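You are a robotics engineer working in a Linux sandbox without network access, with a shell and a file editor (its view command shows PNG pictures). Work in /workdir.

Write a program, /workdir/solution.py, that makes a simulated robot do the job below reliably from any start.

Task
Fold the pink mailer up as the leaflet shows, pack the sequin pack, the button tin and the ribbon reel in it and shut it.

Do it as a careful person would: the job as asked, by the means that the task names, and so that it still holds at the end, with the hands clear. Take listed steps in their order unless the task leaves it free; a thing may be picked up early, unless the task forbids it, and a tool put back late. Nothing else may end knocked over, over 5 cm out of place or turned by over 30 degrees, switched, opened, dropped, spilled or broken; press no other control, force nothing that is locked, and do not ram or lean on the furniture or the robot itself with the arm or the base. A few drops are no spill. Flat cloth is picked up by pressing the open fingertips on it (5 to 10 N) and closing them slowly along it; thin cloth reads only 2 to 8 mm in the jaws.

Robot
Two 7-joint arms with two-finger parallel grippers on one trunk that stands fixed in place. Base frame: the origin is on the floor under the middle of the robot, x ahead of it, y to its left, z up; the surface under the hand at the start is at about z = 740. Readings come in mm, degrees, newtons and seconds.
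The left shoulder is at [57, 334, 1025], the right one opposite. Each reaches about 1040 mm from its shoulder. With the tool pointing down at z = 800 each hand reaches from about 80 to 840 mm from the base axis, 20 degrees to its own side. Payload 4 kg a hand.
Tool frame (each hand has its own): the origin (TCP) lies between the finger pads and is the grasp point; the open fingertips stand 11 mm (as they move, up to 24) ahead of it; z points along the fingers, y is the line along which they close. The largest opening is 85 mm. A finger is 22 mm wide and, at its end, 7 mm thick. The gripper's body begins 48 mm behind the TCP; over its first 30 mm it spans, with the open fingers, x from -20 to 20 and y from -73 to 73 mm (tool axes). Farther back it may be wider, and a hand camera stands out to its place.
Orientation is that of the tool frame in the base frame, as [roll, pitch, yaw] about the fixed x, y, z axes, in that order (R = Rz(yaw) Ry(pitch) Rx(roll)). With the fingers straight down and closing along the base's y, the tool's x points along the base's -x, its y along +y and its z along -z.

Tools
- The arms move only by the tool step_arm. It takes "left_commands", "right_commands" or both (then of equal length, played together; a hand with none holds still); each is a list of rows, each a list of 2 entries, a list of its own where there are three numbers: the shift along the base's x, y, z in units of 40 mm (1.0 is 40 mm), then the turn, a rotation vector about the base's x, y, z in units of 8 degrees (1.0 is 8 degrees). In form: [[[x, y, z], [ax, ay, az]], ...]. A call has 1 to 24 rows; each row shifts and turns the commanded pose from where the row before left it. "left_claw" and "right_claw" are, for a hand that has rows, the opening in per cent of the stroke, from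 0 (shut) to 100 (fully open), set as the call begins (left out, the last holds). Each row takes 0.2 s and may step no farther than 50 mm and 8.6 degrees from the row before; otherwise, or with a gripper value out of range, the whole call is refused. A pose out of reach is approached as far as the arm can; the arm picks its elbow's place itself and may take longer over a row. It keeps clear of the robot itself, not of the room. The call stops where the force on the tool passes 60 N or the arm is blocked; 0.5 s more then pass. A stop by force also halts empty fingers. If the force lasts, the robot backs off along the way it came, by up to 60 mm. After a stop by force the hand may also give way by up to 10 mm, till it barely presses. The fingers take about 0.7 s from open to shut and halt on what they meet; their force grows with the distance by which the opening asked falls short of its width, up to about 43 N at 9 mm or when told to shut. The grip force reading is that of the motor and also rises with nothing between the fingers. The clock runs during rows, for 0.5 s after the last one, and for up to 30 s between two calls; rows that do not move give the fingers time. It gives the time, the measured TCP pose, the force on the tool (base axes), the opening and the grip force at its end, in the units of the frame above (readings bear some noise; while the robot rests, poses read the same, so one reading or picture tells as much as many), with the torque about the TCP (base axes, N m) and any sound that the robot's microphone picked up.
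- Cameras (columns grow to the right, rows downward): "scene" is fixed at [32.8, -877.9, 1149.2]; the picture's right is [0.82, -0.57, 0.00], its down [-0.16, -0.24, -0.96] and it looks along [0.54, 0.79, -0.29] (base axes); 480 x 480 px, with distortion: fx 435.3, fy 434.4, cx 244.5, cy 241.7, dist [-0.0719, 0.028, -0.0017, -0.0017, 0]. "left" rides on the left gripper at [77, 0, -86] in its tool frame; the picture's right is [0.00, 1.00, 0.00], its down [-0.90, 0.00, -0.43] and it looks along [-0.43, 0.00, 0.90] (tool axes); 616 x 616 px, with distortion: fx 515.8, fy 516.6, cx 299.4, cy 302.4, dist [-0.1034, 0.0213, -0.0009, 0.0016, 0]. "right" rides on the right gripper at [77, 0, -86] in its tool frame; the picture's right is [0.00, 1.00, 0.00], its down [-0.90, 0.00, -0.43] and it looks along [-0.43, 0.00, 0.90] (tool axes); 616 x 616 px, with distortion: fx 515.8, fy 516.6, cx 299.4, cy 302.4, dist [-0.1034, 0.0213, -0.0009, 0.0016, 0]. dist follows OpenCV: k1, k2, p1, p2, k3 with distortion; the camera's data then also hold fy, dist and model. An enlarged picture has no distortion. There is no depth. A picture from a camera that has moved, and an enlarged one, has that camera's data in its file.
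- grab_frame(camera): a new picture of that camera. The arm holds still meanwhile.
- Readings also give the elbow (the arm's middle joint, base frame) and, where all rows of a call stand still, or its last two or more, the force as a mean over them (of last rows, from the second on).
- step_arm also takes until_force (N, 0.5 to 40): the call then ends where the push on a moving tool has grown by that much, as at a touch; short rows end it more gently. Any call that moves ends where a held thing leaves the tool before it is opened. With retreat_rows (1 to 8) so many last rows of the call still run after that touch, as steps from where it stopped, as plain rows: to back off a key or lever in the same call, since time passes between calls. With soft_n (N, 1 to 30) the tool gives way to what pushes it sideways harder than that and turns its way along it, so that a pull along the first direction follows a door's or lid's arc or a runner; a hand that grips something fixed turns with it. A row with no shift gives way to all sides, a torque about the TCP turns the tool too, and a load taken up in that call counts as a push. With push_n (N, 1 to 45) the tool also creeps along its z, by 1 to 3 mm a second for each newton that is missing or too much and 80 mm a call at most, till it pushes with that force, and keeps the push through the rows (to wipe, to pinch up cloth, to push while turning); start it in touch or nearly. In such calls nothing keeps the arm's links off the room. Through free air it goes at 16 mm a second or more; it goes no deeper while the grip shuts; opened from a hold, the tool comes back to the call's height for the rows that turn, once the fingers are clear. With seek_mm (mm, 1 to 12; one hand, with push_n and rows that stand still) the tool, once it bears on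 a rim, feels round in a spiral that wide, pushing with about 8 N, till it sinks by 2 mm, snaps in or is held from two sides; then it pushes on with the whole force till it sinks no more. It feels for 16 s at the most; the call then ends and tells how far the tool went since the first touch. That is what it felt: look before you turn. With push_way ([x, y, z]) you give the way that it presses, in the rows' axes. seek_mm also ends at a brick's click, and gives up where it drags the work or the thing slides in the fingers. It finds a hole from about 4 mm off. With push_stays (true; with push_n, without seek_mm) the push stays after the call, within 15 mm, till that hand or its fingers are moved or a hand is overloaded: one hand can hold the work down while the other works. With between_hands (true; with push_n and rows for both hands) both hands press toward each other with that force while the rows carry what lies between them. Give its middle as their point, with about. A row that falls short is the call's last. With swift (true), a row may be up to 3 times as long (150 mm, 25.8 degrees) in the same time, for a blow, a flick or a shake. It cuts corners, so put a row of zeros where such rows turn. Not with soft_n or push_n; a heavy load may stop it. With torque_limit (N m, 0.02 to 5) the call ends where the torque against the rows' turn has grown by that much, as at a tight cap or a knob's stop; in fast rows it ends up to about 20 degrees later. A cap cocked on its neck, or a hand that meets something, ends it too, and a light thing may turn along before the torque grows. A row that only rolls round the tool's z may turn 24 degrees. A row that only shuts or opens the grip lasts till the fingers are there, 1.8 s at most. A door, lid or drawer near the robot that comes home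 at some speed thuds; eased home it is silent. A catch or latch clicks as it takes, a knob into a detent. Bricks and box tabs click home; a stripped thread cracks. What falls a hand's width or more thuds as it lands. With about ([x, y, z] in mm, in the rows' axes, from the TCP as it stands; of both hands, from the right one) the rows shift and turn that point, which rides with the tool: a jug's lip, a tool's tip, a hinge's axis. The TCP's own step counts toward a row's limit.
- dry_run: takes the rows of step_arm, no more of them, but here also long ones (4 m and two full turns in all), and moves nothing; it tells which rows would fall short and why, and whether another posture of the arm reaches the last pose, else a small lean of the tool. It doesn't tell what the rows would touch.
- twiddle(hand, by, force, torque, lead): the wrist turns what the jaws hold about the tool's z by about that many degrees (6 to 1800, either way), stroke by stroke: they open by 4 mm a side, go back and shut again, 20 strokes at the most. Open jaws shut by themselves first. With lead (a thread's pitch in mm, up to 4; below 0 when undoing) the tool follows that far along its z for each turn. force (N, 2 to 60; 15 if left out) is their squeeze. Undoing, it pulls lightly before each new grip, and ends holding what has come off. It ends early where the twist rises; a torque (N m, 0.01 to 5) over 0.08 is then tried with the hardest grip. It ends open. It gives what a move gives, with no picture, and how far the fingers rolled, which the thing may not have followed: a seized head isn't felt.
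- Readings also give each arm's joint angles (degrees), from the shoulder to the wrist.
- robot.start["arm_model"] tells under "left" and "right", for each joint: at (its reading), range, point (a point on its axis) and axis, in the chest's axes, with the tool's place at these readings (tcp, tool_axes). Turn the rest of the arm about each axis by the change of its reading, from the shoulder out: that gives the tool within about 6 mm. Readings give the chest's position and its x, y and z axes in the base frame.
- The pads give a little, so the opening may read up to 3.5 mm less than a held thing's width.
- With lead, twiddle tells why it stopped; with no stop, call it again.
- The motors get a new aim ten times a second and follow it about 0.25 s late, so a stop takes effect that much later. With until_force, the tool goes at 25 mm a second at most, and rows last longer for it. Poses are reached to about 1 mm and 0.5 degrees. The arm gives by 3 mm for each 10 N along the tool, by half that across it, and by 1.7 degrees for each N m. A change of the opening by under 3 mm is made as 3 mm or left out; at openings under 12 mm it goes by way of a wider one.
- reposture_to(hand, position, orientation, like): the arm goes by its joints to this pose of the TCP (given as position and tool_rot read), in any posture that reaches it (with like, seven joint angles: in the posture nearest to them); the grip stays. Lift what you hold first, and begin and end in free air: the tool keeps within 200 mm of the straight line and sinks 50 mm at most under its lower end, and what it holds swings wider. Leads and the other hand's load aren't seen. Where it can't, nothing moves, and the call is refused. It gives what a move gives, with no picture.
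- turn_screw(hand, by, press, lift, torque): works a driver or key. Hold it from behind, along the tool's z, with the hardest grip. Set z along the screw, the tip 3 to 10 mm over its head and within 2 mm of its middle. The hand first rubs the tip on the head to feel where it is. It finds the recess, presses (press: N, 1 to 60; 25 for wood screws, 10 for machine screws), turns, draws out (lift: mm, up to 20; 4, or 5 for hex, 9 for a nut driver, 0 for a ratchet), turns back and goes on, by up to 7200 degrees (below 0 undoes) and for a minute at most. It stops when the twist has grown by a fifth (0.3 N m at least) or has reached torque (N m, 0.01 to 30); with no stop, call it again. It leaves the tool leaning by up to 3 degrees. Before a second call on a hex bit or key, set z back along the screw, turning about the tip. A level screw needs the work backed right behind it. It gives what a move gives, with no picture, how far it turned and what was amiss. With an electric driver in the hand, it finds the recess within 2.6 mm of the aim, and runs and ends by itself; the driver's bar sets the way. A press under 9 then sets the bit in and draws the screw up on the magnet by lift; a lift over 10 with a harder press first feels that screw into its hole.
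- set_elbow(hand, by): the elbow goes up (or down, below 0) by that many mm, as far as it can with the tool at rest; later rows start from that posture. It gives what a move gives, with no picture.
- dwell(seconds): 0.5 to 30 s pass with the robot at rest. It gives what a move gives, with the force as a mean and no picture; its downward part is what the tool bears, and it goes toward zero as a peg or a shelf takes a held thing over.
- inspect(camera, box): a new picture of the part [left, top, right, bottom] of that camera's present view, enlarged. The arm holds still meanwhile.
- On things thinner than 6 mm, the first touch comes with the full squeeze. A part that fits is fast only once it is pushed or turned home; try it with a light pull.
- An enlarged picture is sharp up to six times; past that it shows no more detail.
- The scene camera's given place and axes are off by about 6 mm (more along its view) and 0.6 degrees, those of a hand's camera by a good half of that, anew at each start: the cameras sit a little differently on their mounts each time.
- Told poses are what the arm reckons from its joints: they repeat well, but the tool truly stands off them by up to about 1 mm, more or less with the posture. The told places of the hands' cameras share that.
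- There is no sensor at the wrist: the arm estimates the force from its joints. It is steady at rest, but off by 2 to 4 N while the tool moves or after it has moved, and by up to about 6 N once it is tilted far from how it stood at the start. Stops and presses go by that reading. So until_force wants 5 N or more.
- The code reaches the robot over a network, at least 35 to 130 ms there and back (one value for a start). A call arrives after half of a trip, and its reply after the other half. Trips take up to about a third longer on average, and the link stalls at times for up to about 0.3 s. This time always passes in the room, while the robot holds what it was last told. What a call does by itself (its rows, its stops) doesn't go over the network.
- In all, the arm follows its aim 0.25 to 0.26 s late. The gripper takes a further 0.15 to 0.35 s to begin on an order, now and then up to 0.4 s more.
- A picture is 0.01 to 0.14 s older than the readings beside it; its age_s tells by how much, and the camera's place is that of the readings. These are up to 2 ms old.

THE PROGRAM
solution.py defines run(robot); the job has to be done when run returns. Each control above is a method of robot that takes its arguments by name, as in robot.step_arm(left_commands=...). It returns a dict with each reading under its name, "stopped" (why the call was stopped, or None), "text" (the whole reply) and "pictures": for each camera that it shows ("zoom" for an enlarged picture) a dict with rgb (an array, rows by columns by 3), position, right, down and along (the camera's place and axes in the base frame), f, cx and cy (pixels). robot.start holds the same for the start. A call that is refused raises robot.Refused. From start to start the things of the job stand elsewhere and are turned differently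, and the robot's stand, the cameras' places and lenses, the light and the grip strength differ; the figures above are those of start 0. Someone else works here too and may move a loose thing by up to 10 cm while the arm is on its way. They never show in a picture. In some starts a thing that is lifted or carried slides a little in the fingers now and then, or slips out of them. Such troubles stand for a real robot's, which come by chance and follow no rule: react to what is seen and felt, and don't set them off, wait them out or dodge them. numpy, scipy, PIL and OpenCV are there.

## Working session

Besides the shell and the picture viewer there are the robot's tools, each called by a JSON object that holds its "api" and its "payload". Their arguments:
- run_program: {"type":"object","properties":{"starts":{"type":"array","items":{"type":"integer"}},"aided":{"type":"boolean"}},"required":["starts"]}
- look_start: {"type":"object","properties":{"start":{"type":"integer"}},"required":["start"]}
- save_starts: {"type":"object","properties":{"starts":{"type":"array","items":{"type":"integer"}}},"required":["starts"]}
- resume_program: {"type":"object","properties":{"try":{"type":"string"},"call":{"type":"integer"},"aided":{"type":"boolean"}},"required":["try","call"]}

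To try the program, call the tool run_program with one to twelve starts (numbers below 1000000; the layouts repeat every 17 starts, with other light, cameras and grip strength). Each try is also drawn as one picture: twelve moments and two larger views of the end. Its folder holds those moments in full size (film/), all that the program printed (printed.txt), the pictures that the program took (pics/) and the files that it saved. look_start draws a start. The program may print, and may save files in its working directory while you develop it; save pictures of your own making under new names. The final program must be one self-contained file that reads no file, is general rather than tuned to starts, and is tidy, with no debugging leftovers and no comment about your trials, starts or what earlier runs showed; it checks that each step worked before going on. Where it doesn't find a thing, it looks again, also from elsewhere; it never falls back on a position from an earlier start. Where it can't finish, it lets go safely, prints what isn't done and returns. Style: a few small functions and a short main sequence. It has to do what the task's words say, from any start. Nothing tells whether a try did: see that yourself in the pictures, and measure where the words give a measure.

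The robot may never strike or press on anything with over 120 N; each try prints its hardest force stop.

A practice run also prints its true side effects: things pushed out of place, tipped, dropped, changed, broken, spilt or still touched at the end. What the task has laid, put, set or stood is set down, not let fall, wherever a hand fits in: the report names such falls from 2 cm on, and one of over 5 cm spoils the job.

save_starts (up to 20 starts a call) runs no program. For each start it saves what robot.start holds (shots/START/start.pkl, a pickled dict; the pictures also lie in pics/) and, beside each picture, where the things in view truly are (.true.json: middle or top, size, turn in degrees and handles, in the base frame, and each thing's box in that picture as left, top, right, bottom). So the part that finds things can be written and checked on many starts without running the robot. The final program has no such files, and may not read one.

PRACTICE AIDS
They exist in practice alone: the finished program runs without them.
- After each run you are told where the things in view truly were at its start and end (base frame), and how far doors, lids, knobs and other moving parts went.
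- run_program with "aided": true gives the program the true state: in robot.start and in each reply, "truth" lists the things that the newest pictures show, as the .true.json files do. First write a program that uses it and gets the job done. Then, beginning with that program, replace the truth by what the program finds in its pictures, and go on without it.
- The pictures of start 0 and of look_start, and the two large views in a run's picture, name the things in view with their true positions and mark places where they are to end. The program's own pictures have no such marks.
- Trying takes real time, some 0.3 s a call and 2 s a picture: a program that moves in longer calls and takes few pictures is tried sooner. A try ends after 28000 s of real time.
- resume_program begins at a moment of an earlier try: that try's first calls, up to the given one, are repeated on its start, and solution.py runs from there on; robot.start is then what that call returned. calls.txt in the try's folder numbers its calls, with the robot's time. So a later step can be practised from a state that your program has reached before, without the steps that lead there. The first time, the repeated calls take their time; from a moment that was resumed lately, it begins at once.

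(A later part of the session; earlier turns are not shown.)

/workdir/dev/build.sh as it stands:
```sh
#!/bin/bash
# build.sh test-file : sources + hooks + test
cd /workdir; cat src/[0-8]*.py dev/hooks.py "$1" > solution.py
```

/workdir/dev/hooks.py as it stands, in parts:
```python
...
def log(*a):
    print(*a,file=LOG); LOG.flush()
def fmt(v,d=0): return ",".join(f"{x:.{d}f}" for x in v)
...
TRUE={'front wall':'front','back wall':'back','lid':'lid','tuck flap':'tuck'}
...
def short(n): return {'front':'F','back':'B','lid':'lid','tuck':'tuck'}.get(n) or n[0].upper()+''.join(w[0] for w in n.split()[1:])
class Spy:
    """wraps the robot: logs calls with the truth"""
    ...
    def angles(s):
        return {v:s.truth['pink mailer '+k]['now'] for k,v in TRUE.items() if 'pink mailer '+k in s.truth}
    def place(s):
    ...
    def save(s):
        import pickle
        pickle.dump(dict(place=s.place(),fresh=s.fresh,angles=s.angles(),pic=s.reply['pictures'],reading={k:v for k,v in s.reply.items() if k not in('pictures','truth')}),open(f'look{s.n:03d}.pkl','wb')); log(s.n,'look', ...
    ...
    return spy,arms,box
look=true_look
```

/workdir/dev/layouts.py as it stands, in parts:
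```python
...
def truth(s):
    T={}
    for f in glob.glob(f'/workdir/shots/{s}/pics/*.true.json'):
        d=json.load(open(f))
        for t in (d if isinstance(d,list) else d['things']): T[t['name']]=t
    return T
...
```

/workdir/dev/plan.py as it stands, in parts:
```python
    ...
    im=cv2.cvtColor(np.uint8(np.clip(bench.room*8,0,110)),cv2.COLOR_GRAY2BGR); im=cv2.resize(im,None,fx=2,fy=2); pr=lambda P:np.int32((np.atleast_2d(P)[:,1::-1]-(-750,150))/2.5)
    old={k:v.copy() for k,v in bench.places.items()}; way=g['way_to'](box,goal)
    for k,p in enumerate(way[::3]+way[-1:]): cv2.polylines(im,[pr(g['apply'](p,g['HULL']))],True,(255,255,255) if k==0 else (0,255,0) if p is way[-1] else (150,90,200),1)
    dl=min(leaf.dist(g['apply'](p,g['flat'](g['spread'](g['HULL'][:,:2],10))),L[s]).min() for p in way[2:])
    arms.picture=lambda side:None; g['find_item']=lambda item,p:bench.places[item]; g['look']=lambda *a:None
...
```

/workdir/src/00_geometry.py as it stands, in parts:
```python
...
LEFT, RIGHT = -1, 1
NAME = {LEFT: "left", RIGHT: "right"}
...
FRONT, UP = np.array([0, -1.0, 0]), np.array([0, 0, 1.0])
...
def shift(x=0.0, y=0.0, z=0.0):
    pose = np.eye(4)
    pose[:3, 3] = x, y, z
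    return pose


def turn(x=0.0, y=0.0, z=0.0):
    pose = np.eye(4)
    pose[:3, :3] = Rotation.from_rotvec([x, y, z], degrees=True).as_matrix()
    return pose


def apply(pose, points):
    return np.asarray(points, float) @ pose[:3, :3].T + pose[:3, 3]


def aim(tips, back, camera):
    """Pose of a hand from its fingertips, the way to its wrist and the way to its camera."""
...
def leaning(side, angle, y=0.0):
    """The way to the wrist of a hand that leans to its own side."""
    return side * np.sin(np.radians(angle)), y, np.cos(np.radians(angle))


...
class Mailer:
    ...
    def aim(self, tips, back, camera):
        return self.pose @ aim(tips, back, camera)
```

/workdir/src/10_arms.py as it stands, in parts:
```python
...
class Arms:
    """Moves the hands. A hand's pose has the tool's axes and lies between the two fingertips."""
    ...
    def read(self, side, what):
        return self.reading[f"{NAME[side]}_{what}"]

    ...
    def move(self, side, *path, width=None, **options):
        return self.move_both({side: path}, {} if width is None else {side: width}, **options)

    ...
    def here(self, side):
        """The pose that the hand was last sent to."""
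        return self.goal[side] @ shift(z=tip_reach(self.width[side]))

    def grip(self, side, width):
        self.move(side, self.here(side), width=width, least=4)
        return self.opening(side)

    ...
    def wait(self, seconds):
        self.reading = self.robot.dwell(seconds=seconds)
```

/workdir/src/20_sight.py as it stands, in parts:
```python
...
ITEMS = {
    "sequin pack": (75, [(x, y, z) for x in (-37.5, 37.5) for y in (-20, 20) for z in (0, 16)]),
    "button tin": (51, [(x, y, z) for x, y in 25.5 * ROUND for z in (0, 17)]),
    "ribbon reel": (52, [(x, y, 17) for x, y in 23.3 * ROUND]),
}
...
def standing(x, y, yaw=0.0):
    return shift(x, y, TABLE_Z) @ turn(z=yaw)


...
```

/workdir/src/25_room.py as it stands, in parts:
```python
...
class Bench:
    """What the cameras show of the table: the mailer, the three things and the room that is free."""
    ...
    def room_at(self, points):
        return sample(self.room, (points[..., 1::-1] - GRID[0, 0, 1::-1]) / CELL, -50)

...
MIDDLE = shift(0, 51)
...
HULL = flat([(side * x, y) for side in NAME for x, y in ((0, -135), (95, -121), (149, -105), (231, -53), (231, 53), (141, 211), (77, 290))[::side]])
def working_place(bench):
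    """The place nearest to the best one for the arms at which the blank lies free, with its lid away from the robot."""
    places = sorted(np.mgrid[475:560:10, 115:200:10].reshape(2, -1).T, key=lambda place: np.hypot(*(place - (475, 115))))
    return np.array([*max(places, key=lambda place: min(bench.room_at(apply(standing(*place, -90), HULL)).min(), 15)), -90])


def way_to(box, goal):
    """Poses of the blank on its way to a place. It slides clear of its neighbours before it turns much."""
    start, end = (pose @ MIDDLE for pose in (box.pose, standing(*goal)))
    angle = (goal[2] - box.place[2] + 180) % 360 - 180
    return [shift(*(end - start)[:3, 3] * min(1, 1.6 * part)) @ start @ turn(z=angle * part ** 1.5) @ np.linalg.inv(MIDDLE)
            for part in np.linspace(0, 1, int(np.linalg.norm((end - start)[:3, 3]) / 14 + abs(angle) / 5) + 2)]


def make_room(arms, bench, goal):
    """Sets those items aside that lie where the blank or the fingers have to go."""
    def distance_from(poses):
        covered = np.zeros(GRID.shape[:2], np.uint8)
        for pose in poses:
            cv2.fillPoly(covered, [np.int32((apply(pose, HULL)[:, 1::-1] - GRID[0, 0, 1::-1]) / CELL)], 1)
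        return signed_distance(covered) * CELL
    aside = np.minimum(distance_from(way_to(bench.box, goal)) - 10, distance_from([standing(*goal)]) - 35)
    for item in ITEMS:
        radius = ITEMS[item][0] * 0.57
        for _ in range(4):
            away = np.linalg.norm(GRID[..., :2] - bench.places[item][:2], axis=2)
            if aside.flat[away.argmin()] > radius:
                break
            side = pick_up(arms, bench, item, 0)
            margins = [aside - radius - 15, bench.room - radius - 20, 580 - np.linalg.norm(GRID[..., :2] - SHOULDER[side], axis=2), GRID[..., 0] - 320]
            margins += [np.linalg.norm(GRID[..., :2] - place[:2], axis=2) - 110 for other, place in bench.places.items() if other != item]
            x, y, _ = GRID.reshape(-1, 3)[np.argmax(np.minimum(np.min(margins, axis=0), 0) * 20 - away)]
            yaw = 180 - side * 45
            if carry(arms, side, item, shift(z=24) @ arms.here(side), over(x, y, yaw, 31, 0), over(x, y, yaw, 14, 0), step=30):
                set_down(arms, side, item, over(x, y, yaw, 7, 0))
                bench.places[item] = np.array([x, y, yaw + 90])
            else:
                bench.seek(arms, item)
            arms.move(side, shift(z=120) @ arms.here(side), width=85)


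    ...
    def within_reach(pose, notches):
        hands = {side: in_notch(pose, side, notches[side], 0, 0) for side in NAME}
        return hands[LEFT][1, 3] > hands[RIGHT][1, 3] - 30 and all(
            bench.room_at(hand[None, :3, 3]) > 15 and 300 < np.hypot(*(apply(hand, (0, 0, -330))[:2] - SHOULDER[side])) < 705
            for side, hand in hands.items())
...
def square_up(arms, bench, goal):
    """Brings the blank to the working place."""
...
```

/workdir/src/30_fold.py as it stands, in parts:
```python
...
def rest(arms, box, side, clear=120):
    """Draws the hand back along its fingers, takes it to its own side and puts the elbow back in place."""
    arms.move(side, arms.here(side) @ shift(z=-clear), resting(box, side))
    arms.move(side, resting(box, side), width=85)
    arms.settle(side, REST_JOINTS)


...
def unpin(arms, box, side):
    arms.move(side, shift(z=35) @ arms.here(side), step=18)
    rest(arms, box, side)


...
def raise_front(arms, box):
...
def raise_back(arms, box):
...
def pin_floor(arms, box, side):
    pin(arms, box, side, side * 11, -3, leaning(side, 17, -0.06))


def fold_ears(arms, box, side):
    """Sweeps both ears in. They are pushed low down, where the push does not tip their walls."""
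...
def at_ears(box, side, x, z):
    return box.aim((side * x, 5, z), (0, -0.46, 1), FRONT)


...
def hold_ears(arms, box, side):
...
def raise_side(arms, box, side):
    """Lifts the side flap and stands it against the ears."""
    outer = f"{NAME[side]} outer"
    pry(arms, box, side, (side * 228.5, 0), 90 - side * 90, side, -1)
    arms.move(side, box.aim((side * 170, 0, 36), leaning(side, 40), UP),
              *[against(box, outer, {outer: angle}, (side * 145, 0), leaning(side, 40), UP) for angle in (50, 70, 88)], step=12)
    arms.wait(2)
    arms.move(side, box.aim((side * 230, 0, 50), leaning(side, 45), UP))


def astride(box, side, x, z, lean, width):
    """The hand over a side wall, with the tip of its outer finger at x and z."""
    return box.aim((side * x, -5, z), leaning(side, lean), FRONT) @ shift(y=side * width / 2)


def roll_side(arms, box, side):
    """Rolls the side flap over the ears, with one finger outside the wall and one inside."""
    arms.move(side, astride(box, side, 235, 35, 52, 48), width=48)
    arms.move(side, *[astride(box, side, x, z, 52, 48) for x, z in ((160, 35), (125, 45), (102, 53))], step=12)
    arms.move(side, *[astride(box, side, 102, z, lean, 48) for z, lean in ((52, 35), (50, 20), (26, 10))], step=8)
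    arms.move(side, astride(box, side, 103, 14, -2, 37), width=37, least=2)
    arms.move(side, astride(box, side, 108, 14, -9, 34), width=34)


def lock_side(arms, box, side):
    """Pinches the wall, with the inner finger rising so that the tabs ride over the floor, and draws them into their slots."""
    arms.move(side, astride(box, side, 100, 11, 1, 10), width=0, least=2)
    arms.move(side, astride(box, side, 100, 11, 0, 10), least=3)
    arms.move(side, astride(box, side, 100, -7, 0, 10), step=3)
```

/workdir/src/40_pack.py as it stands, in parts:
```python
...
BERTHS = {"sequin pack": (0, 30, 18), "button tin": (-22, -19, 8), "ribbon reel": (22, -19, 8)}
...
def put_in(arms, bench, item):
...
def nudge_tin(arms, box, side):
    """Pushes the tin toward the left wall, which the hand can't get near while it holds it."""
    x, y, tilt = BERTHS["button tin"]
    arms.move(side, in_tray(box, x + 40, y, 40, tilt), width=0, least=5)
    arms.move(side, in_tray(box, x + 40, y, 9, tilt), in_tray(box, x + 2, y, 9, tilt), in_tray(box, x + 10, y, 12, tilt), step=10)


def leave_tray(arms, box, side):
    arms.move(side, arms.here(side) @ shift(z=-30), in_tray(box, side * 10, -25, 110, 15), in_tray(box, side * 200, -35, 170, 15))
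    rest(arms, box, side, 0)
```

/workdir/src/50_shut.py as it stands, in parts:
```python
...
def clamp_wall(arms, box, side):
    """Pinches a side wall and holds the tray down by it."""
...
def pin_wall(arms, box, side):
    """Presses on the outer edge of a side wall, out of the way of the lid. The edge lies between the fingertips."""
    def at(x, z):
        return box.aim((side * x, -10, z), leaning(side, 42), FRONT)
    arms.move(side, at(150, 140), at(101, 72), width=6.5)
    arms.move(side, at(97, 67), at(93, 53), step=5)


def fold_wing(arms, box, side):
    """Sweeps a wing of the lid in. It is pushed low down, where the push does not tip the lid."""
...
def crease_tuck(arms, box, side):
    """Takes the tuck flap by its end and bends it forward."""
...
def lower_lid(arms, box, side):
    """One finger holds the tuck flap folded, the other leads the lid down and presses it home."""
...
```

View /workdir/dev/a.png

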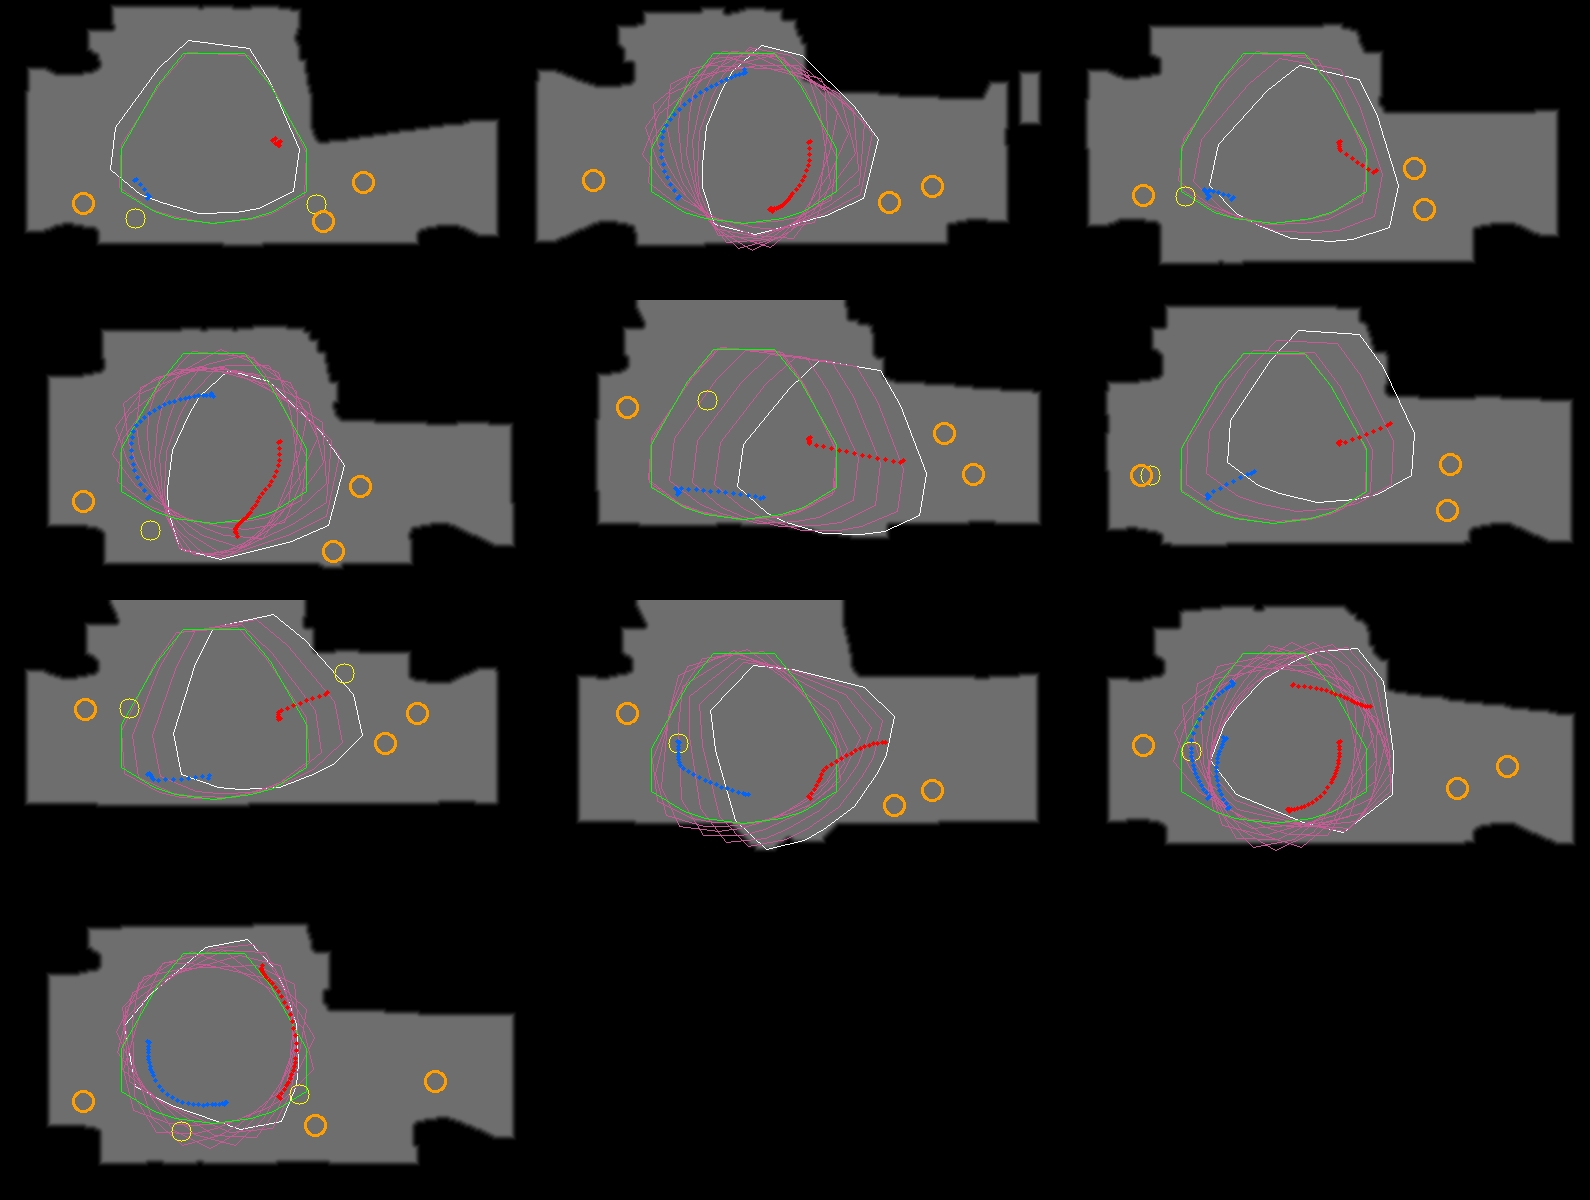

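```bash
cd /workdir && python - <<'E'
s=open('src/25_room.py').read()
old=s[s.index("def way_to"):s.index("def make_room")]
s=s.replace(old,'''def way_to(bench, goal):
    """Poses of the blank on its way to a place. It slides before it turns much, and swerves where the room is tight."""
    start, end = (pose @ MIDDLE for pose in (bench.box.pose, standing(*goal)))
    slide, angle = (end - start)[:3, 3], (goal[2] - bench.box.place[2] + 180) % 360 - 180

    def way(swerve):
        return [shift(*slide * min(1, 1.6 * part)) @ shift(y=swerve * np.sin(np.pi * part) ** 2) @ start
                @ turn(z=angle * part ** 1.5) @ np.linalg.inv(MIDDLE)
                for part in np.linspace(0, 1, int((np.linalg.norm(slide) + swerve) / 14 + abs(angle) / 5) + 2)]

    def room(poses):
        points = np.vstack([apply(pose, HULL) for pose in poses[len(poses) // 4:]])
        return min(bench.room_at(points[points[:, 0] > 480]).min(), 8)
    return max(map(way, (0, 30, 60)), key=room)


''')
s=s.replace("way_to(bench.box, goal)","way_to(bench, goal)")
s=s.replace("""    way, notches = max(((list(takewhile(lambda pose: within_reach(pose, grip), way_to(bench, goal))), grip) for grip in grips),
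                       key=lambda stroke: len(stroke[0]))
""","""    whole = way_to(bench, goal)
    way, notches = max(((list(takewhile(lambda pose: within_reach(pose, grip), whole)), grip) for grip in grips), key=lambda stroke: len(stroke[0]))
""")
open('src/25_room.py','w').write(s)
s=open('src/30_fold.py').read()
s=s.replace("""    arms.move(side, box.aim((side * 230, 0, 50), leaning(side, 45), UP))
""","""    arms.move(side, box.aim((side * 230, 0, 50), leaning(side, 45), UP))
    box.angles[outer] = 50
    rest(arms, box, side, 50)
""")
s=s.replace("    arms.move(side, astride(box, side, 235, 35, 52, 48), width=48)\n","    arms.move(side, astride(box, side, 265, 75, 52, 48), astride(box, side, 235, 35, 52, 48), width=48)\n")
open('src/30_fold.py','w').write(s)
s=open('dev/plan.py').read()
s=s.replace("g['way_to'](box,goal)","g['way_to'](bench,goal)").replace("g['spread'](g['HULL'][:,:2],10))","np.vstack([g['spread'](v[3],10) for v in g['PANELS'].values()]))")
open('dev/plan.py','w').write(s)
E
cat > dev/t7.py <<'E'
def tl(spy,box,tag):
    if 'pink mailer' in spy.fresh:
        e=box.place-spy.place(); e[2]=(e[2]+180)%360-180; A=spy.angles()
        log('  SEEN',fmt(box.place),'err',fmt(e,1),*[f"{short(n)}={box.angles[n]:.0f}/{A[n]:.0f}" for n in A if n in tag or 'pink mailer '+[k for k,v in TRUE.items() if v==n][0] in spy.fresh and abs(box.angles[n]-A[n])>8])
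def items(spy,box):
    inv=np.linalg.inv(box.pose); return ' '.join(f"{n}:{fmt(apply(inv,spy.truth[n]['centre']))} y{spy.truth[n]['yaw']:.0f} t{spy.truth[n]['tilt']}" for n in ITEMS if n in spy.truth)
def look(arms,box,side,*c):
    try: real_look(arms,box,side,*c)
    finally:
        if 'pink mailer' in arms.robot.truth: arms.robot.save(); tl(arms.robot,box,c)
def stage(spy,name): log('STAGE',name,spy.n)
def run(robot):
    spy=Spy(robot); arms=Arms(spy)
    bench=Bench(arms); box=spy.box=bench.box; tl(spy,box,'')
    goal=working_place(bench); log('goal',goal,bench.places)
    import pickle; pickle.dump((bench.room,arms.mounts,bench.places),open('bench.pkl','wb'))
    make_room(arms,bench,goal); stage(spy,'room'); log(bench.places)
    square_up(arms,bench,goal); stage(spy,'square')
    raise_front(arms,box); look(arms,box,RIGHT,'front'); stage(spy,'front')
    raise_back(arms,box); look(arms,box,LEFT,'back','left wing'); stage(spy,'back')
    pin_floor(arms,box,RIGHT); look(arms,box,LEFT); fold_ears(arms,box,LEFT); look(arms,box,LEFT,'left front ear','left back ear'); unpin(arms,box,RIGHT); stage(spy,'earsL')
    pin_floor(arms,box,LEFT); look(arms,box,RIGHT); fold_ears(arms,box,RIGHT); look(arms,box,RIGHT,'right front ear','right back ear'); stage(spy,'earsR')
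    raise_side(arms,box,RIGHT); look(arms,box,RIGHT,'right outer'); stage(spy,'raiseR')
    hold_ears(arms,box,LEFT); look(arms,box,RIGHT); stage(spy,'hold'); roll_side(arms,box,RIGHT); lock_side(arms,box,RIGHT); stage(spy,'lockR')
    box.angles.update({'right outer':90,'right top':90,'right inner':90,'right front ear':90,'right back ear':90,'front':89,'back':89})
    arms.move(LEFT,at_ears(box,LEFT,96,9),width=34,least=4); arms.move(LEFT,shift(z=100)@arms.here(LEFT)); rest(arms,box,LEFT,0); look(arms,box,LEFT)
    raise_side(arms,box,LEFT); look(arms,box,LEFT,'left outer'); stage(spy,'raiseL'); roll_side(arms,box,LEFT); lock_side(arms,box,LEFT); stage(spy,'lockL')
    box.angles.update({'left outer':90,'left top':90,'left inner':90,'left front ear':90,'left back ear':90})
    for s in NAME: arms.move(s, astride(box, s, 100, 11, 0, 10), width=30, least=4); rest(arms,box,s)
    look(arms,box,LEFT); look(arms,box,RIGHT); stage(spy,'tray')
    for item in ITEMS:
        s=put_in(arms,bench,item)
        if item=='button tin': nudge_tin(arms,box,s)
        leave_tray(arms,box,s); look(arms,box,s); log(items(spy,box)); stage(spy,item)
        bench.places[item]=np.array([*apply(box.pose,(*BERTHS[item][:2],0))[:2],box.place[2]])
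    S=LEFT
    clamp_wall(arms,box,-S); look(arms,box,S)
    crease_tuck(arms,box,S); rest(arms,box,S,0); look(arms,box,S,'tuck'); stage(spy,'tuck')
    fold_wing(arms,box,S); rest(arms,box,S,0); look(arms,box,S,NAME[S]+' wing'); stage(spy,'wing1')
    pin_wall(arms,box,S); arms.grip(-S,32); rest(arms,box,-S,90); look(arms,box,-S); stage(spy,'swap')
    fold_wing(arms,box,-S); rest(arms,box,-S,0); look(arms,box,-S,NAME[-S]+' wing'); stage(spy,'wing2')
    lower_lid(arms,box,-S); stage(spy,'lid'); box.angles.update(lid=90,tuck=90)
    arms.wait(3); unpin(arms,box,-S); unpin(arms,box,S); look(arms,box,S,'lid'); log(items(spy,box))
E
sed -i 's/^look=true_look$/real_look=look/' dev/hooks.py; tail -3 dev/hooks.py; dev/build.sh dev/t7.py; python dev/plan.py
```

```text
    box=Mailer(*(spy.place() if 'pink mailer' in spy.truth else getattr(robot,'place',(530,0,-90)))); spy.box=box
    return spy,arms,box
real_look=look
0 [475 115 -90] room 27s square 17s blank-leaflet 51 hand-leaflet 60 slide_blank
1 [475 115 -90] room 0s square 26s blank-leaflet 7 hand-leaflet 106 slide_blank
11 [475 115 -90] room 12s square 20s blank-leaflet 59 hand-leaflet 117 slide_blank
12 [475 115 -90] room 14s square 24s blank-leaflet 58 hand-leaflet 125 <lambda> pick_up:leftj4=6 <lambda>:leftj4=7
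13 [485 115 -90] room 13s square 22s blank-leaflet 18 hand-leaflet 168 slide_blank __init__:rightj7=1
15 [475 115 -90] room 13s square 20s blank-leaflet 60 hand-leaflet 54 slide_blank
4 [535 115 -90] room 28s square 22s blank-leaflet 68 hand-leaflet 15 pick_up
5 [475 115 -90] room 13s square 22s blank-leaflet 42 hand-leaflet 142 slide_blank __init__:rightj7=4
7 [475 115 -90] room 12s square 38s blank-leaflet 43 hand-leaflet 59 slide_blank
8 [475 115 -90] room 26s square 25s blank-leaflet 66 hand-leaflet 75 slide_blank
```

{"api": "run_program", "payload": {"starts": [1,4,8,15], "aided": true}}

```text
start 1: the program crashed; ended at 361 s after 187 calls; force stops 0; side effects: none; picture: runs/028_start1/film.png
truly, at the start (base frame, mm): pink mailer middle [551.0, 77.0, 741.0], turned 165.0 degrees; sequin pack middle [450.0, 492.0, 748.0], turned -110.0 degrees; pink mailer inside top [550.0, 73.0, 743.0], turned 165.0 degrees; button tin middle [433.0, -359.0, 748.0], turned -130.0 degrees; ribbon reel middle [392.0, -248.0, 748.0], turned 143.0 degrees; pink mailer right front ear middle [456.0, 194.0, 741.0], turned to -0.0 degrees (shut 90.0, open 0.0); pink mailer front wall middle [574.0, 164.0, 741.0], turned to 0.0 degrees (shut 90.0, open 0.0); pink mailer tuck flap middle [483.0, -179.0, 741.0], turned to -0.0 degrees (shut 90.0, open 0.0); pink mailer right outer wall middle [425.0, 110.0, 741.0], turned to -0.0 degrees (shut 90.0, open 0.0); pink mailer right wall top middle [391.0, 119.0, 741.0], turned to 0.0 degrees (shut 90.0, open 0.0); pink mailer right inner wall middle [358.0, 128.0, 741.0], turned to 0.0 degrees (shut 90.0, open 0.0); pink mailer lid middle [505.0, -96.0, 741.0], turned to -0.0 degrees (shut 90.0, open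 0.0); pink mailer left lid wing middle [612.0, -125.0, 741.0], turned to 0.0 degrees (shut 90.0, open 0.0); pink mailer left front ear middle [691.0, 132.0, 741.0], turned to -0.0 degrees (shut 90.0, open 0.0); pink mailer right back ear middle [411.0, 22.0, 741.0], turned to 0.0 degrees (shut 90.0, open 0.0); leaflet middle [770.0, -274.0, 873.0], turned -93.0 degrees
truly, at the end (base frame, mm): pink mailer middle [528.0, -80.0, 786.0], turned -177.0 degrees; sequin pack middle [450.0, 492.0, 748.0], turned -110.0 degrees; pink mailer inside top [528.0, -84.0, 784.0], turned -177.0 degrees; button tin middle [433.0, -359.0, 748.0], turned -130.0 degrees; ribbon reel middle [387.0, -250.0, 748.0], turned 145.0 degrees; pink mailer right front ear middle [434.0, -86.0, 833.0], turned to 89.5 degrees (shut 90.0, open 0.0); pink mailer front wall middle [528.0, -63.0, 852.0], turned to 88.0 degrees (shut 90.0, open 0.0); pink mailer right wall top middle [436.0, -133.0, 830.0], turned to 80.2 degrees (shut 90.0, open 0.0); pink mailer right inner wall middle [439.0, -110.0, 809.0], turned to 99.1 degrees (shut 90.0, open 0.0); pink mailer right outer wall middle [431.0, -109.0, 809.0], turned to 89.6 degrees (shut 90.0, open 0.0); pink mailer left front ear middle [626.0, -75.0, 831.0], turned to 84.6 degrees (shut 90.0, open 0.0); pink mailer right back ear middle [411.0, -156.0, 746.0], turned to -3.5 degrees (shut 90.0, open 0.0); pink mailer left inner wall middle [657.0, -131.0, 836.0], turned to 57.7 degrees (shut 90.0, open 0.0); pink mailer back wall middle [532.0, -151.0, 747.0], turned to 56.0 degrees (shut 90.0, open 0.0); pink mailer right lid wing middle [426.0, -246.0, 760.0], turned to 1.4 degrees (shut 90.0, open 0.0); pink mailer left outer wall middle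 [649.0, -91.0, 800.0], turned to 46.8 degrees (shut 90.0, open 0.0)
truly, parts that move: pink mailer right front ear turns from 90 (shut) to 0 (open) degrees: -0 at the start, -25.5 to 140.8 on the way, 89.5 at the end; pink mailer front wall turns from 90 (shut) to 0 (open) degrees: 0 at the start, 0 to 145.6 on the way, 88 at the end; pink mailer tuck flap turns from 90 (shut) to 0 (open) degrees: -0 at the start, -0 to 0.1 on the way, 0.1 at the end; pink mailer right outer wall turns from 90 (shut) to 0 (open) degrees: -0 at the start, -0.2 to 90.4 on the way, 89.6 at the end; pink mailer right wall top turns from 90 (shut) to 0 (open) degrees: 0 at the start, 0 to 100.7 on the way, 80.2 at the end; pink mailer right inner wall turns from 90 (shut) to 0 (open) degrees: 0 at the start, 0 to 108.5 on the way, 99.1 at the end; pink mailer lid turns from 90 (shut) to 0 (open) degrees: -0 at the start, -0.1 to 1.8 on the way, -0.1 at the end; pink mailer left lid wing turns from 90 (shut) to 0 (open) degrees: 0 at the start, -11.8 to 98.1 on the way, 4.1 at the end
Traceback (most recent call last):
  File "solution.py", line 1016, in run
    look(arms,box,LEFT); look(arms,box,RIGHT); stage(spy,'tray')
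    ~~~~^^^^^^^^^^^^^^^
  File "solution.py", line 994, in look
    try: real_look(arms,box,side,*c)
         ~~~~~~~~~^^^^^^^^^^^^^^^^^^
  File "solution.py", line 371, in look
    raise Failed("the mailer can't be made out")
<run_path>.Failed: the mailer can't be made out

start 4: the program crashed; ended at 397 s after 207 calls; force stops 0; side effects: none; picture: runs/028_start4/film.png
truly, at the start (base frame, mm): pink mailer middle [565.0, -21.0, 741.0], turned -78.0 degrees; sequin pack middle [630.0, 325.0, 748.0], turned 54.0 degrees; pink mailer inside top [569.0, -20.0, 743.0], turned -78.0 degrees; button tin middle [616.0, -397.0, 748.0], turned -35.0 degrees; ribbon reel middle [716.0, -214.0, 748.0], turned 41.0 degrees; pink mailer left wall top middle [531.0, 140.0, 741.0], turned to 0.0 degrees (shut 90.0, open 0.0); pink mailer left inner wall middle [523.0, 174.0, 741.0], turned to 0.0 degrees (shut 90.0, open 0.0); pink mailer left outer wall middle [538.0, 106.0, 741.0], turned to -0.0 degrees (shut 90.0, open 0.0); pink mailer left front ear middle [452.0, 79.0, 741.0], turned to -0.0 degrees (shut 90.0, open 0.0); pink mailer left back ear middle [627.0, 116.0, 741.0], turned to 0.0 degrees (shut 90.0, open 0.0); pink mailer right front ear middle [503.0, -158.0, 741.0], turned to -0.0 degrees (shut 90.0, open 0.0); pink mailer front wall middle [476.0, -40.0, 741.0], turned to 0.0 degrees (shut 90.0, open 0.0); pink mailer left lid wing middle [718.0, 124.0, 741.0], turned to 0.0 degrees (shut 90.0, open 0.0); pink mailer back wall middle [653.0, -2.0, 741.0], turned to -0.0 degrees (shut 90.0, open 0.0); pink mailer right outer wall middle [592.0, -148.0, 741.0], turned to -0.0 degrees (shut 90.0, open 0.0); pink mailer right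 wall top middle [599.0, -182.0, 741.0], turned to 0.0 degrees (shut 90.0, open 0.0)
truly, at the end (base frame, mm): pink mailer middle [577.0, -112.0, 799.0], turned -173.0 degrees; sequin pack middle [625.0, 433.0, 748.0], turned -45.0 degrees; pink mailer inside top [577.0, -114.0, 795.0], turned -173.0 degrees; button tin middle [616.0, -397.0, 748.0], turned -35.0 degrees; ribbon reel middle [540.0, -317.0, 748.0], turned -3.0 degrees; pink mailer front wall middle [579.0, -130.0, 865.0], turned to 86.8 degrees (shut 90.0, open 0.0); pink mailer tuck flap middle [603.0, -327.0, 763.0], turned to -0.0 degrees (shut 90.0, open 0.0); pink mailer right inner wall middle [476.0, -194.0, 814.0], turned to 41.8 degrees (shut 90.0, open 0.0); pink mailer right front ear middle [483.0, -147.0, 839.0], turned to 84.1 degrees (shut 90.0, open 0.0)
truly, parts that move: pink mailer left wall top turns from 90 (shut) to 0 (open) degrees: 0 at the start, 0 to 98.4 on the way, 78.9 at the end; pink mailer left inner wall turns from 90 (shut) to 0 (open) degrees: 0 at the start, 0 to 109.8 on the way, 100.3 at the end; pink mailer left outer wall turns from 90 (shut) to 0 (open) degrees: -0 at the start, -0 to 90.4 on the way, 89.6 at the end; pink mailer left front ear turns from 90 (shut) to 0 (open) degrees: -0 at the start, -23.4 to 139.7 on the way, 89.5 at the end; pink mailer left back ear turns from 90 (shut) to 0 (open) degrees: 0 at the start, -13.9 to 138.7 on the way, 89.5 at the end; pink mailer right front ear turns from 90 (shut) to 0 (open) degrees: -0 at the start, -23.4 to 142.3 on the way, 84.1 at the end; pink mailer front wall turns from 90 (shut) to 0 (open) degrees: 0 at the start, 0 to 144.9 on the way, 86.8 at the end; pink mailer left lid wing turns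 from 90 (shut) to 0 (open) degrees: 0 at the start, -11.4 to 98 on the way, 4.7 at the end
Traceback (most recent call last):
  File "solution.py", line 1016, in run
    look(arms,box,LEFT); look(arms,box,RIGHT); stage(spy,'tray')
                         ~~~~^^^^^^^^^^^^^^^^
  File "solution.py", line 994, in look
    try: real_look(arms,box,side,*c)
         ~~~~~~~~~^^^^^^^^^^^^^^^^^^
  File "solution.py", line 371, in look
    raise Failed("the mailer can't be made out")
<run_path>.Failed: the mailer can't be made out

start 8: the program ran to its end; ended at 599 s after 308 calls; force stops 4, the hardest at 72 N; side effects: none; picture: runs/028_start8/film.png
truly, at the start (base frame, mm): pink mailer middle [564.0, 41.0, 741.0], turned 11.0 degrees; sequin pack middle [321.0, 197.0, 748.0], turned 119.0 degrees; pink mailer inside top [563.0, 45.0, 743.0], turned 11.0 degrees; button tin middle [415.0, -100.0, 748.0], turned -74.0 degrees; ribbon reel middle [446.0, -438.0, 748.0], turned -155.0 degrees; pink mailer left front ear middle [462.0, -69.0, 741.0], turned to -0.0 degrees (shut 90.0, open 0.0); pink mailer front wall middle [581.0, -47.0, 741.0], turned to 0.0 degrees (shut 90.0, open 0.0); pink mailer lid middle [530.0, 217.0, 741.0], turned to -0.0 degrees (shut 90.0, open 0.0); leaflet middle [725.0, -396.0, 873.0], turned -92.0 degrees; pink mailer left outer wall middle [436.0, 17.0, 741.0], turned to -0.0 degrees (shut 90.0, open 0.0); pink mailer left lid wing middle [421.0, 197.0, 741.0], turned to 0.0 degrees (shut 90.0, open 0.0); pink mailer tuck flap middle [514.0, 301.0, 741.0], turned to -0.0 degrees (shut 90.0, open 0.0); pink mailer left wall top middle [402.0, 10.0, 741.0], turned to 0.0 degrees (shut 90.0, open 0.0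); pink mailer back wall middle [547.0, 130.0, 741.0], turned to -0.0 degrees (shut 90.0, open 0.0); pink mailer left inner wall middle [368.0, 4.0, 741.0], turned to 0.0 degrees (shut 90.0, open 0.0); pink mailer left back ear middle [428.0, 106.0, 741.0], turned to 0.0 degrees (shut 90.0, open 0.0)
truly, at the end (base frame, mm): pink mailer middle [459.0, 189.0, 741.0], turned -118.0 degrees; sequin pack middle [486.0, 179.0, 751.0], turned 60.0 degrees; pink mailer inside top [463.0, 187.0, 743.0], turned -118.0 degrees; button tin middle [453.0, 239.0, 751.0], turned -5.0 degrees; ribbon reel middle [428.0, 182.0, 751.0], turned -171.0 degrees; pink mailer right lid wing middle [446.0, 71.0, 861.0], turned to 1.3 degrees (shut 90.0, open 0.0); pink mailer left lid wing middle [523.0, 261.0, 856.0], turned to 73.3 degrees (shut 90.0, open 0.0); pink mailer tuck flap middle [464.0, 186.0, 928.0], turned to 51.1 degrees (shut 90.0, open 0.0); pink mailer right wall top middle [415.0, 105.0, 805.0], turned to 85.8 degrees (shut 90.0, open 0.0); pink mailer left inner wall middle [527.0, 317.0, 780.0], turned to 28.9 degrees (shut 90.0, open 0.0); pink mailer left front ear middle [477.0, 300.0, 773.0], turned to 64.6 degrees (shut 90.0, open 0.0); pink mailer lid middle [498.0, 168.0, 860.0], turned to 12.6 degrees (shut 90.0, open 0.0); pink mailer right back ear middle [443.0, 90.0, 771.0], turned to 89.5 degrees (shut 90.0, open 0.0); pink mailer right outer wall middle [413.0, 102.0, 773.0], turned to 89.6 degrees (shut 90.0, open 0.0); pink mailer right inner wall middle [416.0, 108.0, 774.0], turned to 93.5 degrees (shut 90.0, open 0.0); pink mailer left wall top middle [535.0, 331.0, 750.0], turned to 87.9 degrees (shut 90.0, open 0.0)
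truly, parts that move: pink mailer left front ear turns from 90 (shut) to 0 (open) degrees: -0 at the start, -24.4 to 140.5 on the way, 64.6 at the end; pink mailer front wall turns from 90 (shut) to 0 (open) degrees: 0 at the start, -0.1 to 145.3 on the way, 87.9 at the end; pink mailer lid turns from 90 (shut) to 0 (open) degrees: -0 at the start, -1.7 to 30.5 on the way, 12.6 at the end; pink mailer left outer wall turns from 90 (shut) to 0 (open) degrees: -0 at the start, -0.2 to 15.3 on the way, 4.4 at the end; pink mailer left lid wing turns from 90 (shut) to 0 (open) degrees: 0 at the start, -11.7 to 142.5 on the way, 73.3 at the end; pink mailer tuck flap turns from 90 (shut) to 0 (open) degrees: -0 at the start, -1 to 102.8 on the way, 51.1 at the end; pink mailer left wall top turns from 90 (shut) to 0 (open) degrees: 0 at the start, -0.1 to 156.7 on the way, 87.9 at the end; pink mailer back wall turns from 90 (shut) to 0 (open) degrees: -0 at the start, -0 to 92.3 on the way, 91.1 at the end

start 15: the program crashed; ended at 326 s after 173 calls; force stops 0; side effects: trim mailer is still touched; trim mailer right side is still touched; trim mailer right inner is still touched; picture: runs/028_start15/film.png
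truly, at the start (base frame, mm): pink mailer middle [530.0, -3.0, 741.0], turned -94.0 degrees; sequin pack middle [460.0, 423.0, 748.0], turned 19.0 degrees; pink mailer inside top [534.0, -4.0, 743.0], turned -94.0 degrees; button tin middle [371.0, -319.0, 748.0], turned 6.0 degrees; ribbon reel middle [487.0, -328.0, 748.0], turned 5.0 degrees; pink mailer left inner wall middle [544.0, 195.0, 741.0], turned to 0.0 degrees (shut 90.0, open 0.0); pink mailer left wall top middle [542.0, 161.0, 741.0], turned to 0.0 degrees (shut 90.0, open 0.0); pink mailer left outer wall middle [539.0, 126.0, 741.0], turned to -0.0 degrees (shut 90.0, open 0.0); pink mailer left front ear middle [450.0, 124.0, 741.0], turned to -0.0 degrees (shut 90.0, open 0.0); pink mailer left back ear middle [627.0, 111.0, 741.0], turned to 0.0 degrees (shut 90.0, open 0.0); pink mailer right inner wall middle [516.0, -202.0, 741.0], turned to 0.0 degrees (shut 90.0, open 0.0); pink mailer front wall middle [440.0, 3.0, 741.0], turned to 0.0 degrees (shut 90.0, open 0.0); pink mailer right wall top middle [518.0, -168.0, 741.0], turned to 0.0 degrees (shut 90.0, open 0.0); pink mailer right outer wall middle [521.0, -133.0, 741.0], turned to -0.0 degrees (shut 90.0, open 0.0); pink mailer left lid wing middle [717.0, 94.0, 741.0], turned to 0.0 degrees (shut 90.0, open 0.0); pink mailer right front ear middle [432.0, -118.0, 741.0], turned to -0.0 degrees (shut 90.0, open 0.0)
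truly, at the end (base frame, mm): pink mailer middle [484.0, 107.0, 741.0], turned -87.0 degrees; sequin pack middle [460.0, 444.0, 748.0], turned -45.0 degrees; pink mailer inside top [488.0, 108.0, 743.0], turned -87.0 degrees; button tin middle [371.0, -319.0, 748.0], turned 6.0 degrees; ribbon reel middle [487.0, -328.0, 748.0], turned 5.0 degrees; pink mailer right inner wall middle [488.0, 26.0, 775.0], turned to 71.1 degrees (shut 90.0, open 0.0); pink mailer right outer wall middle [489.0, 9.0, 773.0], turned to 90.4 degrees (shut 90.0, open 0.0); pink mailer right front ear middle [454.0, 11.0, 773.0], turned to 90.1 degrees (shut 90.0, open 0.0); pink mailer right wall top middle [488.0, 13.0, 804.0], turned to 90.7 degrees (shut 90.0, open 0.0); pink mailer right back ear middle [567.0, -10.0, 765.0], turned to -8.0 degrees (shut 90.0, open 0.0); pink mailer front wall middle [423.0, 105.0, 773.0], turned to 86.2 degrees (shut 90.0, open 0.0); pink mailer back wall middle [560.0, 111.0, 769.0], turned to 58.9 degrees (shut 90.0, open 0.0); pink mailer right lid wing middle [611.0, 3.0, 845.0], turned to 0.2 degrees (shut 90.0, open 0.0); pink mailer lid middle [605.0, 113.0, 845.0], turned to -0.1 degrees (shut 90.0, open 0.0); pink mailer left front ear middle [445.0, 204.0, 773.0], turned to 82.7 degrees (shut 90.0, open 0.0); pink mailer left back ear middle [532.0, 209.0, 781.0], turned to 79.7 degrees (shut 90.0, open 0.0)
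truly, parts that move: pink mailer left inner wall turns from 90 (shut) to 0 (open) degrees: 0 at the start, 0 to 10.1 on the way, 2.5 at the end; pink mailer left wall top turns from 90 (shut) to 0 (open) degrees: 0 at the start, 0 to 11 on the way, 8 at the end; pink mailer left outer wall turns from 90 (shut) to 0 (open) degrees: -0 at the start, -0 to 89.5 on the way, 46 at the end; pink mailer left front ear turns from 90 (shut) to 0 (open) degrees: -0 at the start, -22.5 to 141.7 on the way, 82.7 at the end; pink mailer left back ear turns from 90 (shut) to 0 (open) degrees: 0 at the start, -16.5 to 138.7 on the way, 79.7 at the end; pink mailer right inner wall turns from 90 (shut) to 0 (open) degrees: 0 at the start, 0 to 71.1 on the way, 71.1 at the end; pink mailer front wall turns from 90 (shut) to 0 (open) degrees: 0 at the start, 0 to 144.6 on the way, 86.2 at the end; pink mailer right wall top turns from 90 (shut) to 0 (open) degrees: 0 at the start, 0 to 100.1 on the way, 90.7 at the end
Traceback (most recent call last):
  File "solution.py", line 1013, in run
    raise_side(arms,box,LEFT); look(arms,box,LEFT,'left outer'); stage(spy,'raiseL'); roll_side(arms,box,LEFT); lock_side(arms,box,LEFT); stage(spy,'lockL')
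                               ~~~~^^^^^^^^^^^^^^^^^^^^^^^^^^^^
  File "solution.py", line 994, in look
    try: real_look(arms,box,side,*c)
         ~~~~~~~~~^^^^^^^^^^^^^^^^^^
  File "solution.py", line 371, in look
    raise Failed("the mailer can't be made out")
<run_path>.Failed: the mailer can't be made out
```

```bash
cd /workdir && for s in 1 4; do echo "== $s"; grep -E "STAGE|SEEN|goal|heard|reach|stop|left the" runs/028_start$s/log.txt | cut -c1-150 | awk '/STAGE/{print; next}{printf "%s;", $0}'; done
```

```text
== 1
  SEEN 551,78,165 err -0.2,1.4,0.2;goal [475 115 -90] {'sequin pack': array([450.2, 490.8,  70.5]), 'button tin': array([ 433.3, -357. ,  119.9]), 'ribbon reel': array([ 393.3, -247.3, ;STAGE room 9
  SEEN 551,79,165 err 0.3,1.9,0.2;  SEEN 469,108,-97 err -0.1,1.3,0.2;  SEEN 473,117,-92 err -0.0,1.1,0.0;STAGE square 30
  SEEN 473,117,-92 err 0.1,0.6,0.0;  SEEN 477,117,-92 err 0.6,1.3,-0.2 F=85/85 Lfe=0/-11 Rfe=0/-11;STAGE front 49
  SEEN 478,118,-92 err 0.4,1.4,-0.1 Lfe=0/-11;  SEEN 476,121,-90 err 0.9,1.0,-0.2 B=83/82 Lw=4/4 Lfe=0/-11 Rfe=0/-11;STAGE back 79
  SEEN 477,121,-90 err 1.9,1.4,0.3 Lfe=0/-11 Rfe=0/-11;  SEEN 477,122,-90 err 0.9,1.0,0.1 Lfe=84/80 Lbe=84/80 Rfe=0/-10;STAGE earsL 99
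  SEEN 477,121,-90 err 1.0,0.6,-0.1 Rfe=0/-10;  SEEN 482,123,-86 err 0.4,0.9,0.0 Rfe=85/65 Rbe=-7/-7;STAGE earsR 116
  SEEN 483,122,-86 err 0.9,0.4,-0.1 Ro=51/46;STAGE raiseR 129
  SEEN 480,122,-86 err 0.4,0.4,0.1;  SEEN 472,117,-89 err 0.9,0.6,-0.2;  SEEN 469,117,-90 err 1.4,0.1,0.3;STAGE hold 141
STAGE lockR 149
  SEEN 469,116,-89 err 1.4,1.3,0.2 B=95/60 Ri=90/69 Rbe=90/-8;  SEEN 473,109,-89 err 1.6,2.6,0.2 B=95/59 Lo=47/42 Rt=90/74 Ri=90/106 Rbe=90/-8;STAGE raiseL 166
STAGE lockL 174
176 rest t343 l(-95,-5,90) F0,-0,-1 r(82,-6,3) F0,1,1 M470,111,742,-90,0 Lt=24 Li=60 Lo=51 Lfe=85 Lbe=80 Ri=102 stopped in row 3 (left hand): the held;180 rest t354 r(212,-19,236) F-1,0,0 M540,-100,970,-178,51 heard: click, click;181 rest t355 r(209,-19,234) F-0,2,2 w85.0 M528,-80,786,-177,48 B=56 Lo=47 Ri=99 Rw=1 Rbe=-4 heard: thud;  SEEN 473,109,-89 err -55.6,189.5,87.6 B=95/56 Li=90/58 Lo=90/47 Rt=90/80 Ri=90/99 Rbe=90/-4;== 4
  SEEN 564,-20,-78 err -0.7,1.1,0.0;goal [535 115 -90] {'sequin pack': array([630.3, 325.2,  54.6]), 'button tin': array([ 616.9, -395.2,  125. ]), 'ribbon reel': array([ 716.3, -212.1, ;18 set_down t26 l(-431,154,4) F0,-0,3  stopped in row 2 (left hand): the force on the tool changed by as much as was asked; the commanded pose now lie;STAGE room 31
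  SEEN 564,-20,-78 err -0.6,1.2,-0.1;  SEEN 535,114,-89 err -0.5,1.2,0.0;STAGE square 45
  SEEN 535,114,-89 err -0.2,1.4,-0.0;  SEEN 540,114,-89 err -0.1,1.6,0.1 F=84/85 Lfe=0/-9 Rfe=0/-9;STAGE front 65
  SEEN 542,115,-89 err -0.1,1.2,0.0 Lfe=0/-9;  SEEN 540,118,-88 err 0.3,0.8,0.2 B=82/81 Lw=4/4 Lfe=0/-9 Rfe=0/-9;STAGE back 95
  SEEN 541,119,-88 err 0.4,1.0,0.1 Lfe=0/-9 Rfe=0/-9;  SEEN 541,119,-88 err 0.2,0.7,0.1 Lfe=84/80 Lbe=84/80 Rfe=0/-9;STAGE earsL 116
  SEEN 541,119,-88 err 0.4,1.3,-0.1 Rfe=0/-9;  SEEN 542,119,-88 err 0.2,1.6,-0.2 Rfe=82/81 Rbe=84/80;STAGE earsR 133
  SEEN 542,121,-88 err 0.5,2.0,-0.2 Ro=51/46;STAGE raiseR 146
  SEEN 541,121,-88 err 0.2,1.9,-0.1;  SEEN 543,121,-87 err 0.0,1.8,-0.1;  SEEN 543,123,-87 err -0.5,1.6,0.1;STAGE hold 158
STAGE lockR 166
  SEEN 543,120,-87 err 0.3,1.0,0.3 Rt=90/98 Ri=90/63;  SEEN 547,112,-87 err 0.6,0.6,0.2 Lo=47/42 Ri=90/68;STAGE raiseL 185
191 lock_side t370 l(-97,-5,11) F-4,-2,4 w9.2 r(82,-6,3) F1,-1,0 M545,114,742,-87,0 F=87 Lt=70 Li=110 Rt=91 Ri=71 stopped in row 2 (left hand): the he;STAGE lockL 193
200 rest t389 r(207,-28,234) F1,1,1 w85.1 M577,-112,799,-173,78 B=84 Rt=57 Ri=42 Ro=50 Rfe=84 Rbe=81 heard: thud;  SEEN 587,-180,-173 err 10.3,-68.0,0.0 Lt=90/79 Li=90/100 Rt=90/57 Ri=90/42 Ro=90/50 Rbe=90/81;  SEEN 587,-180,-173 err 7.3,-44.7,0.1 Ri=90/42;
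```

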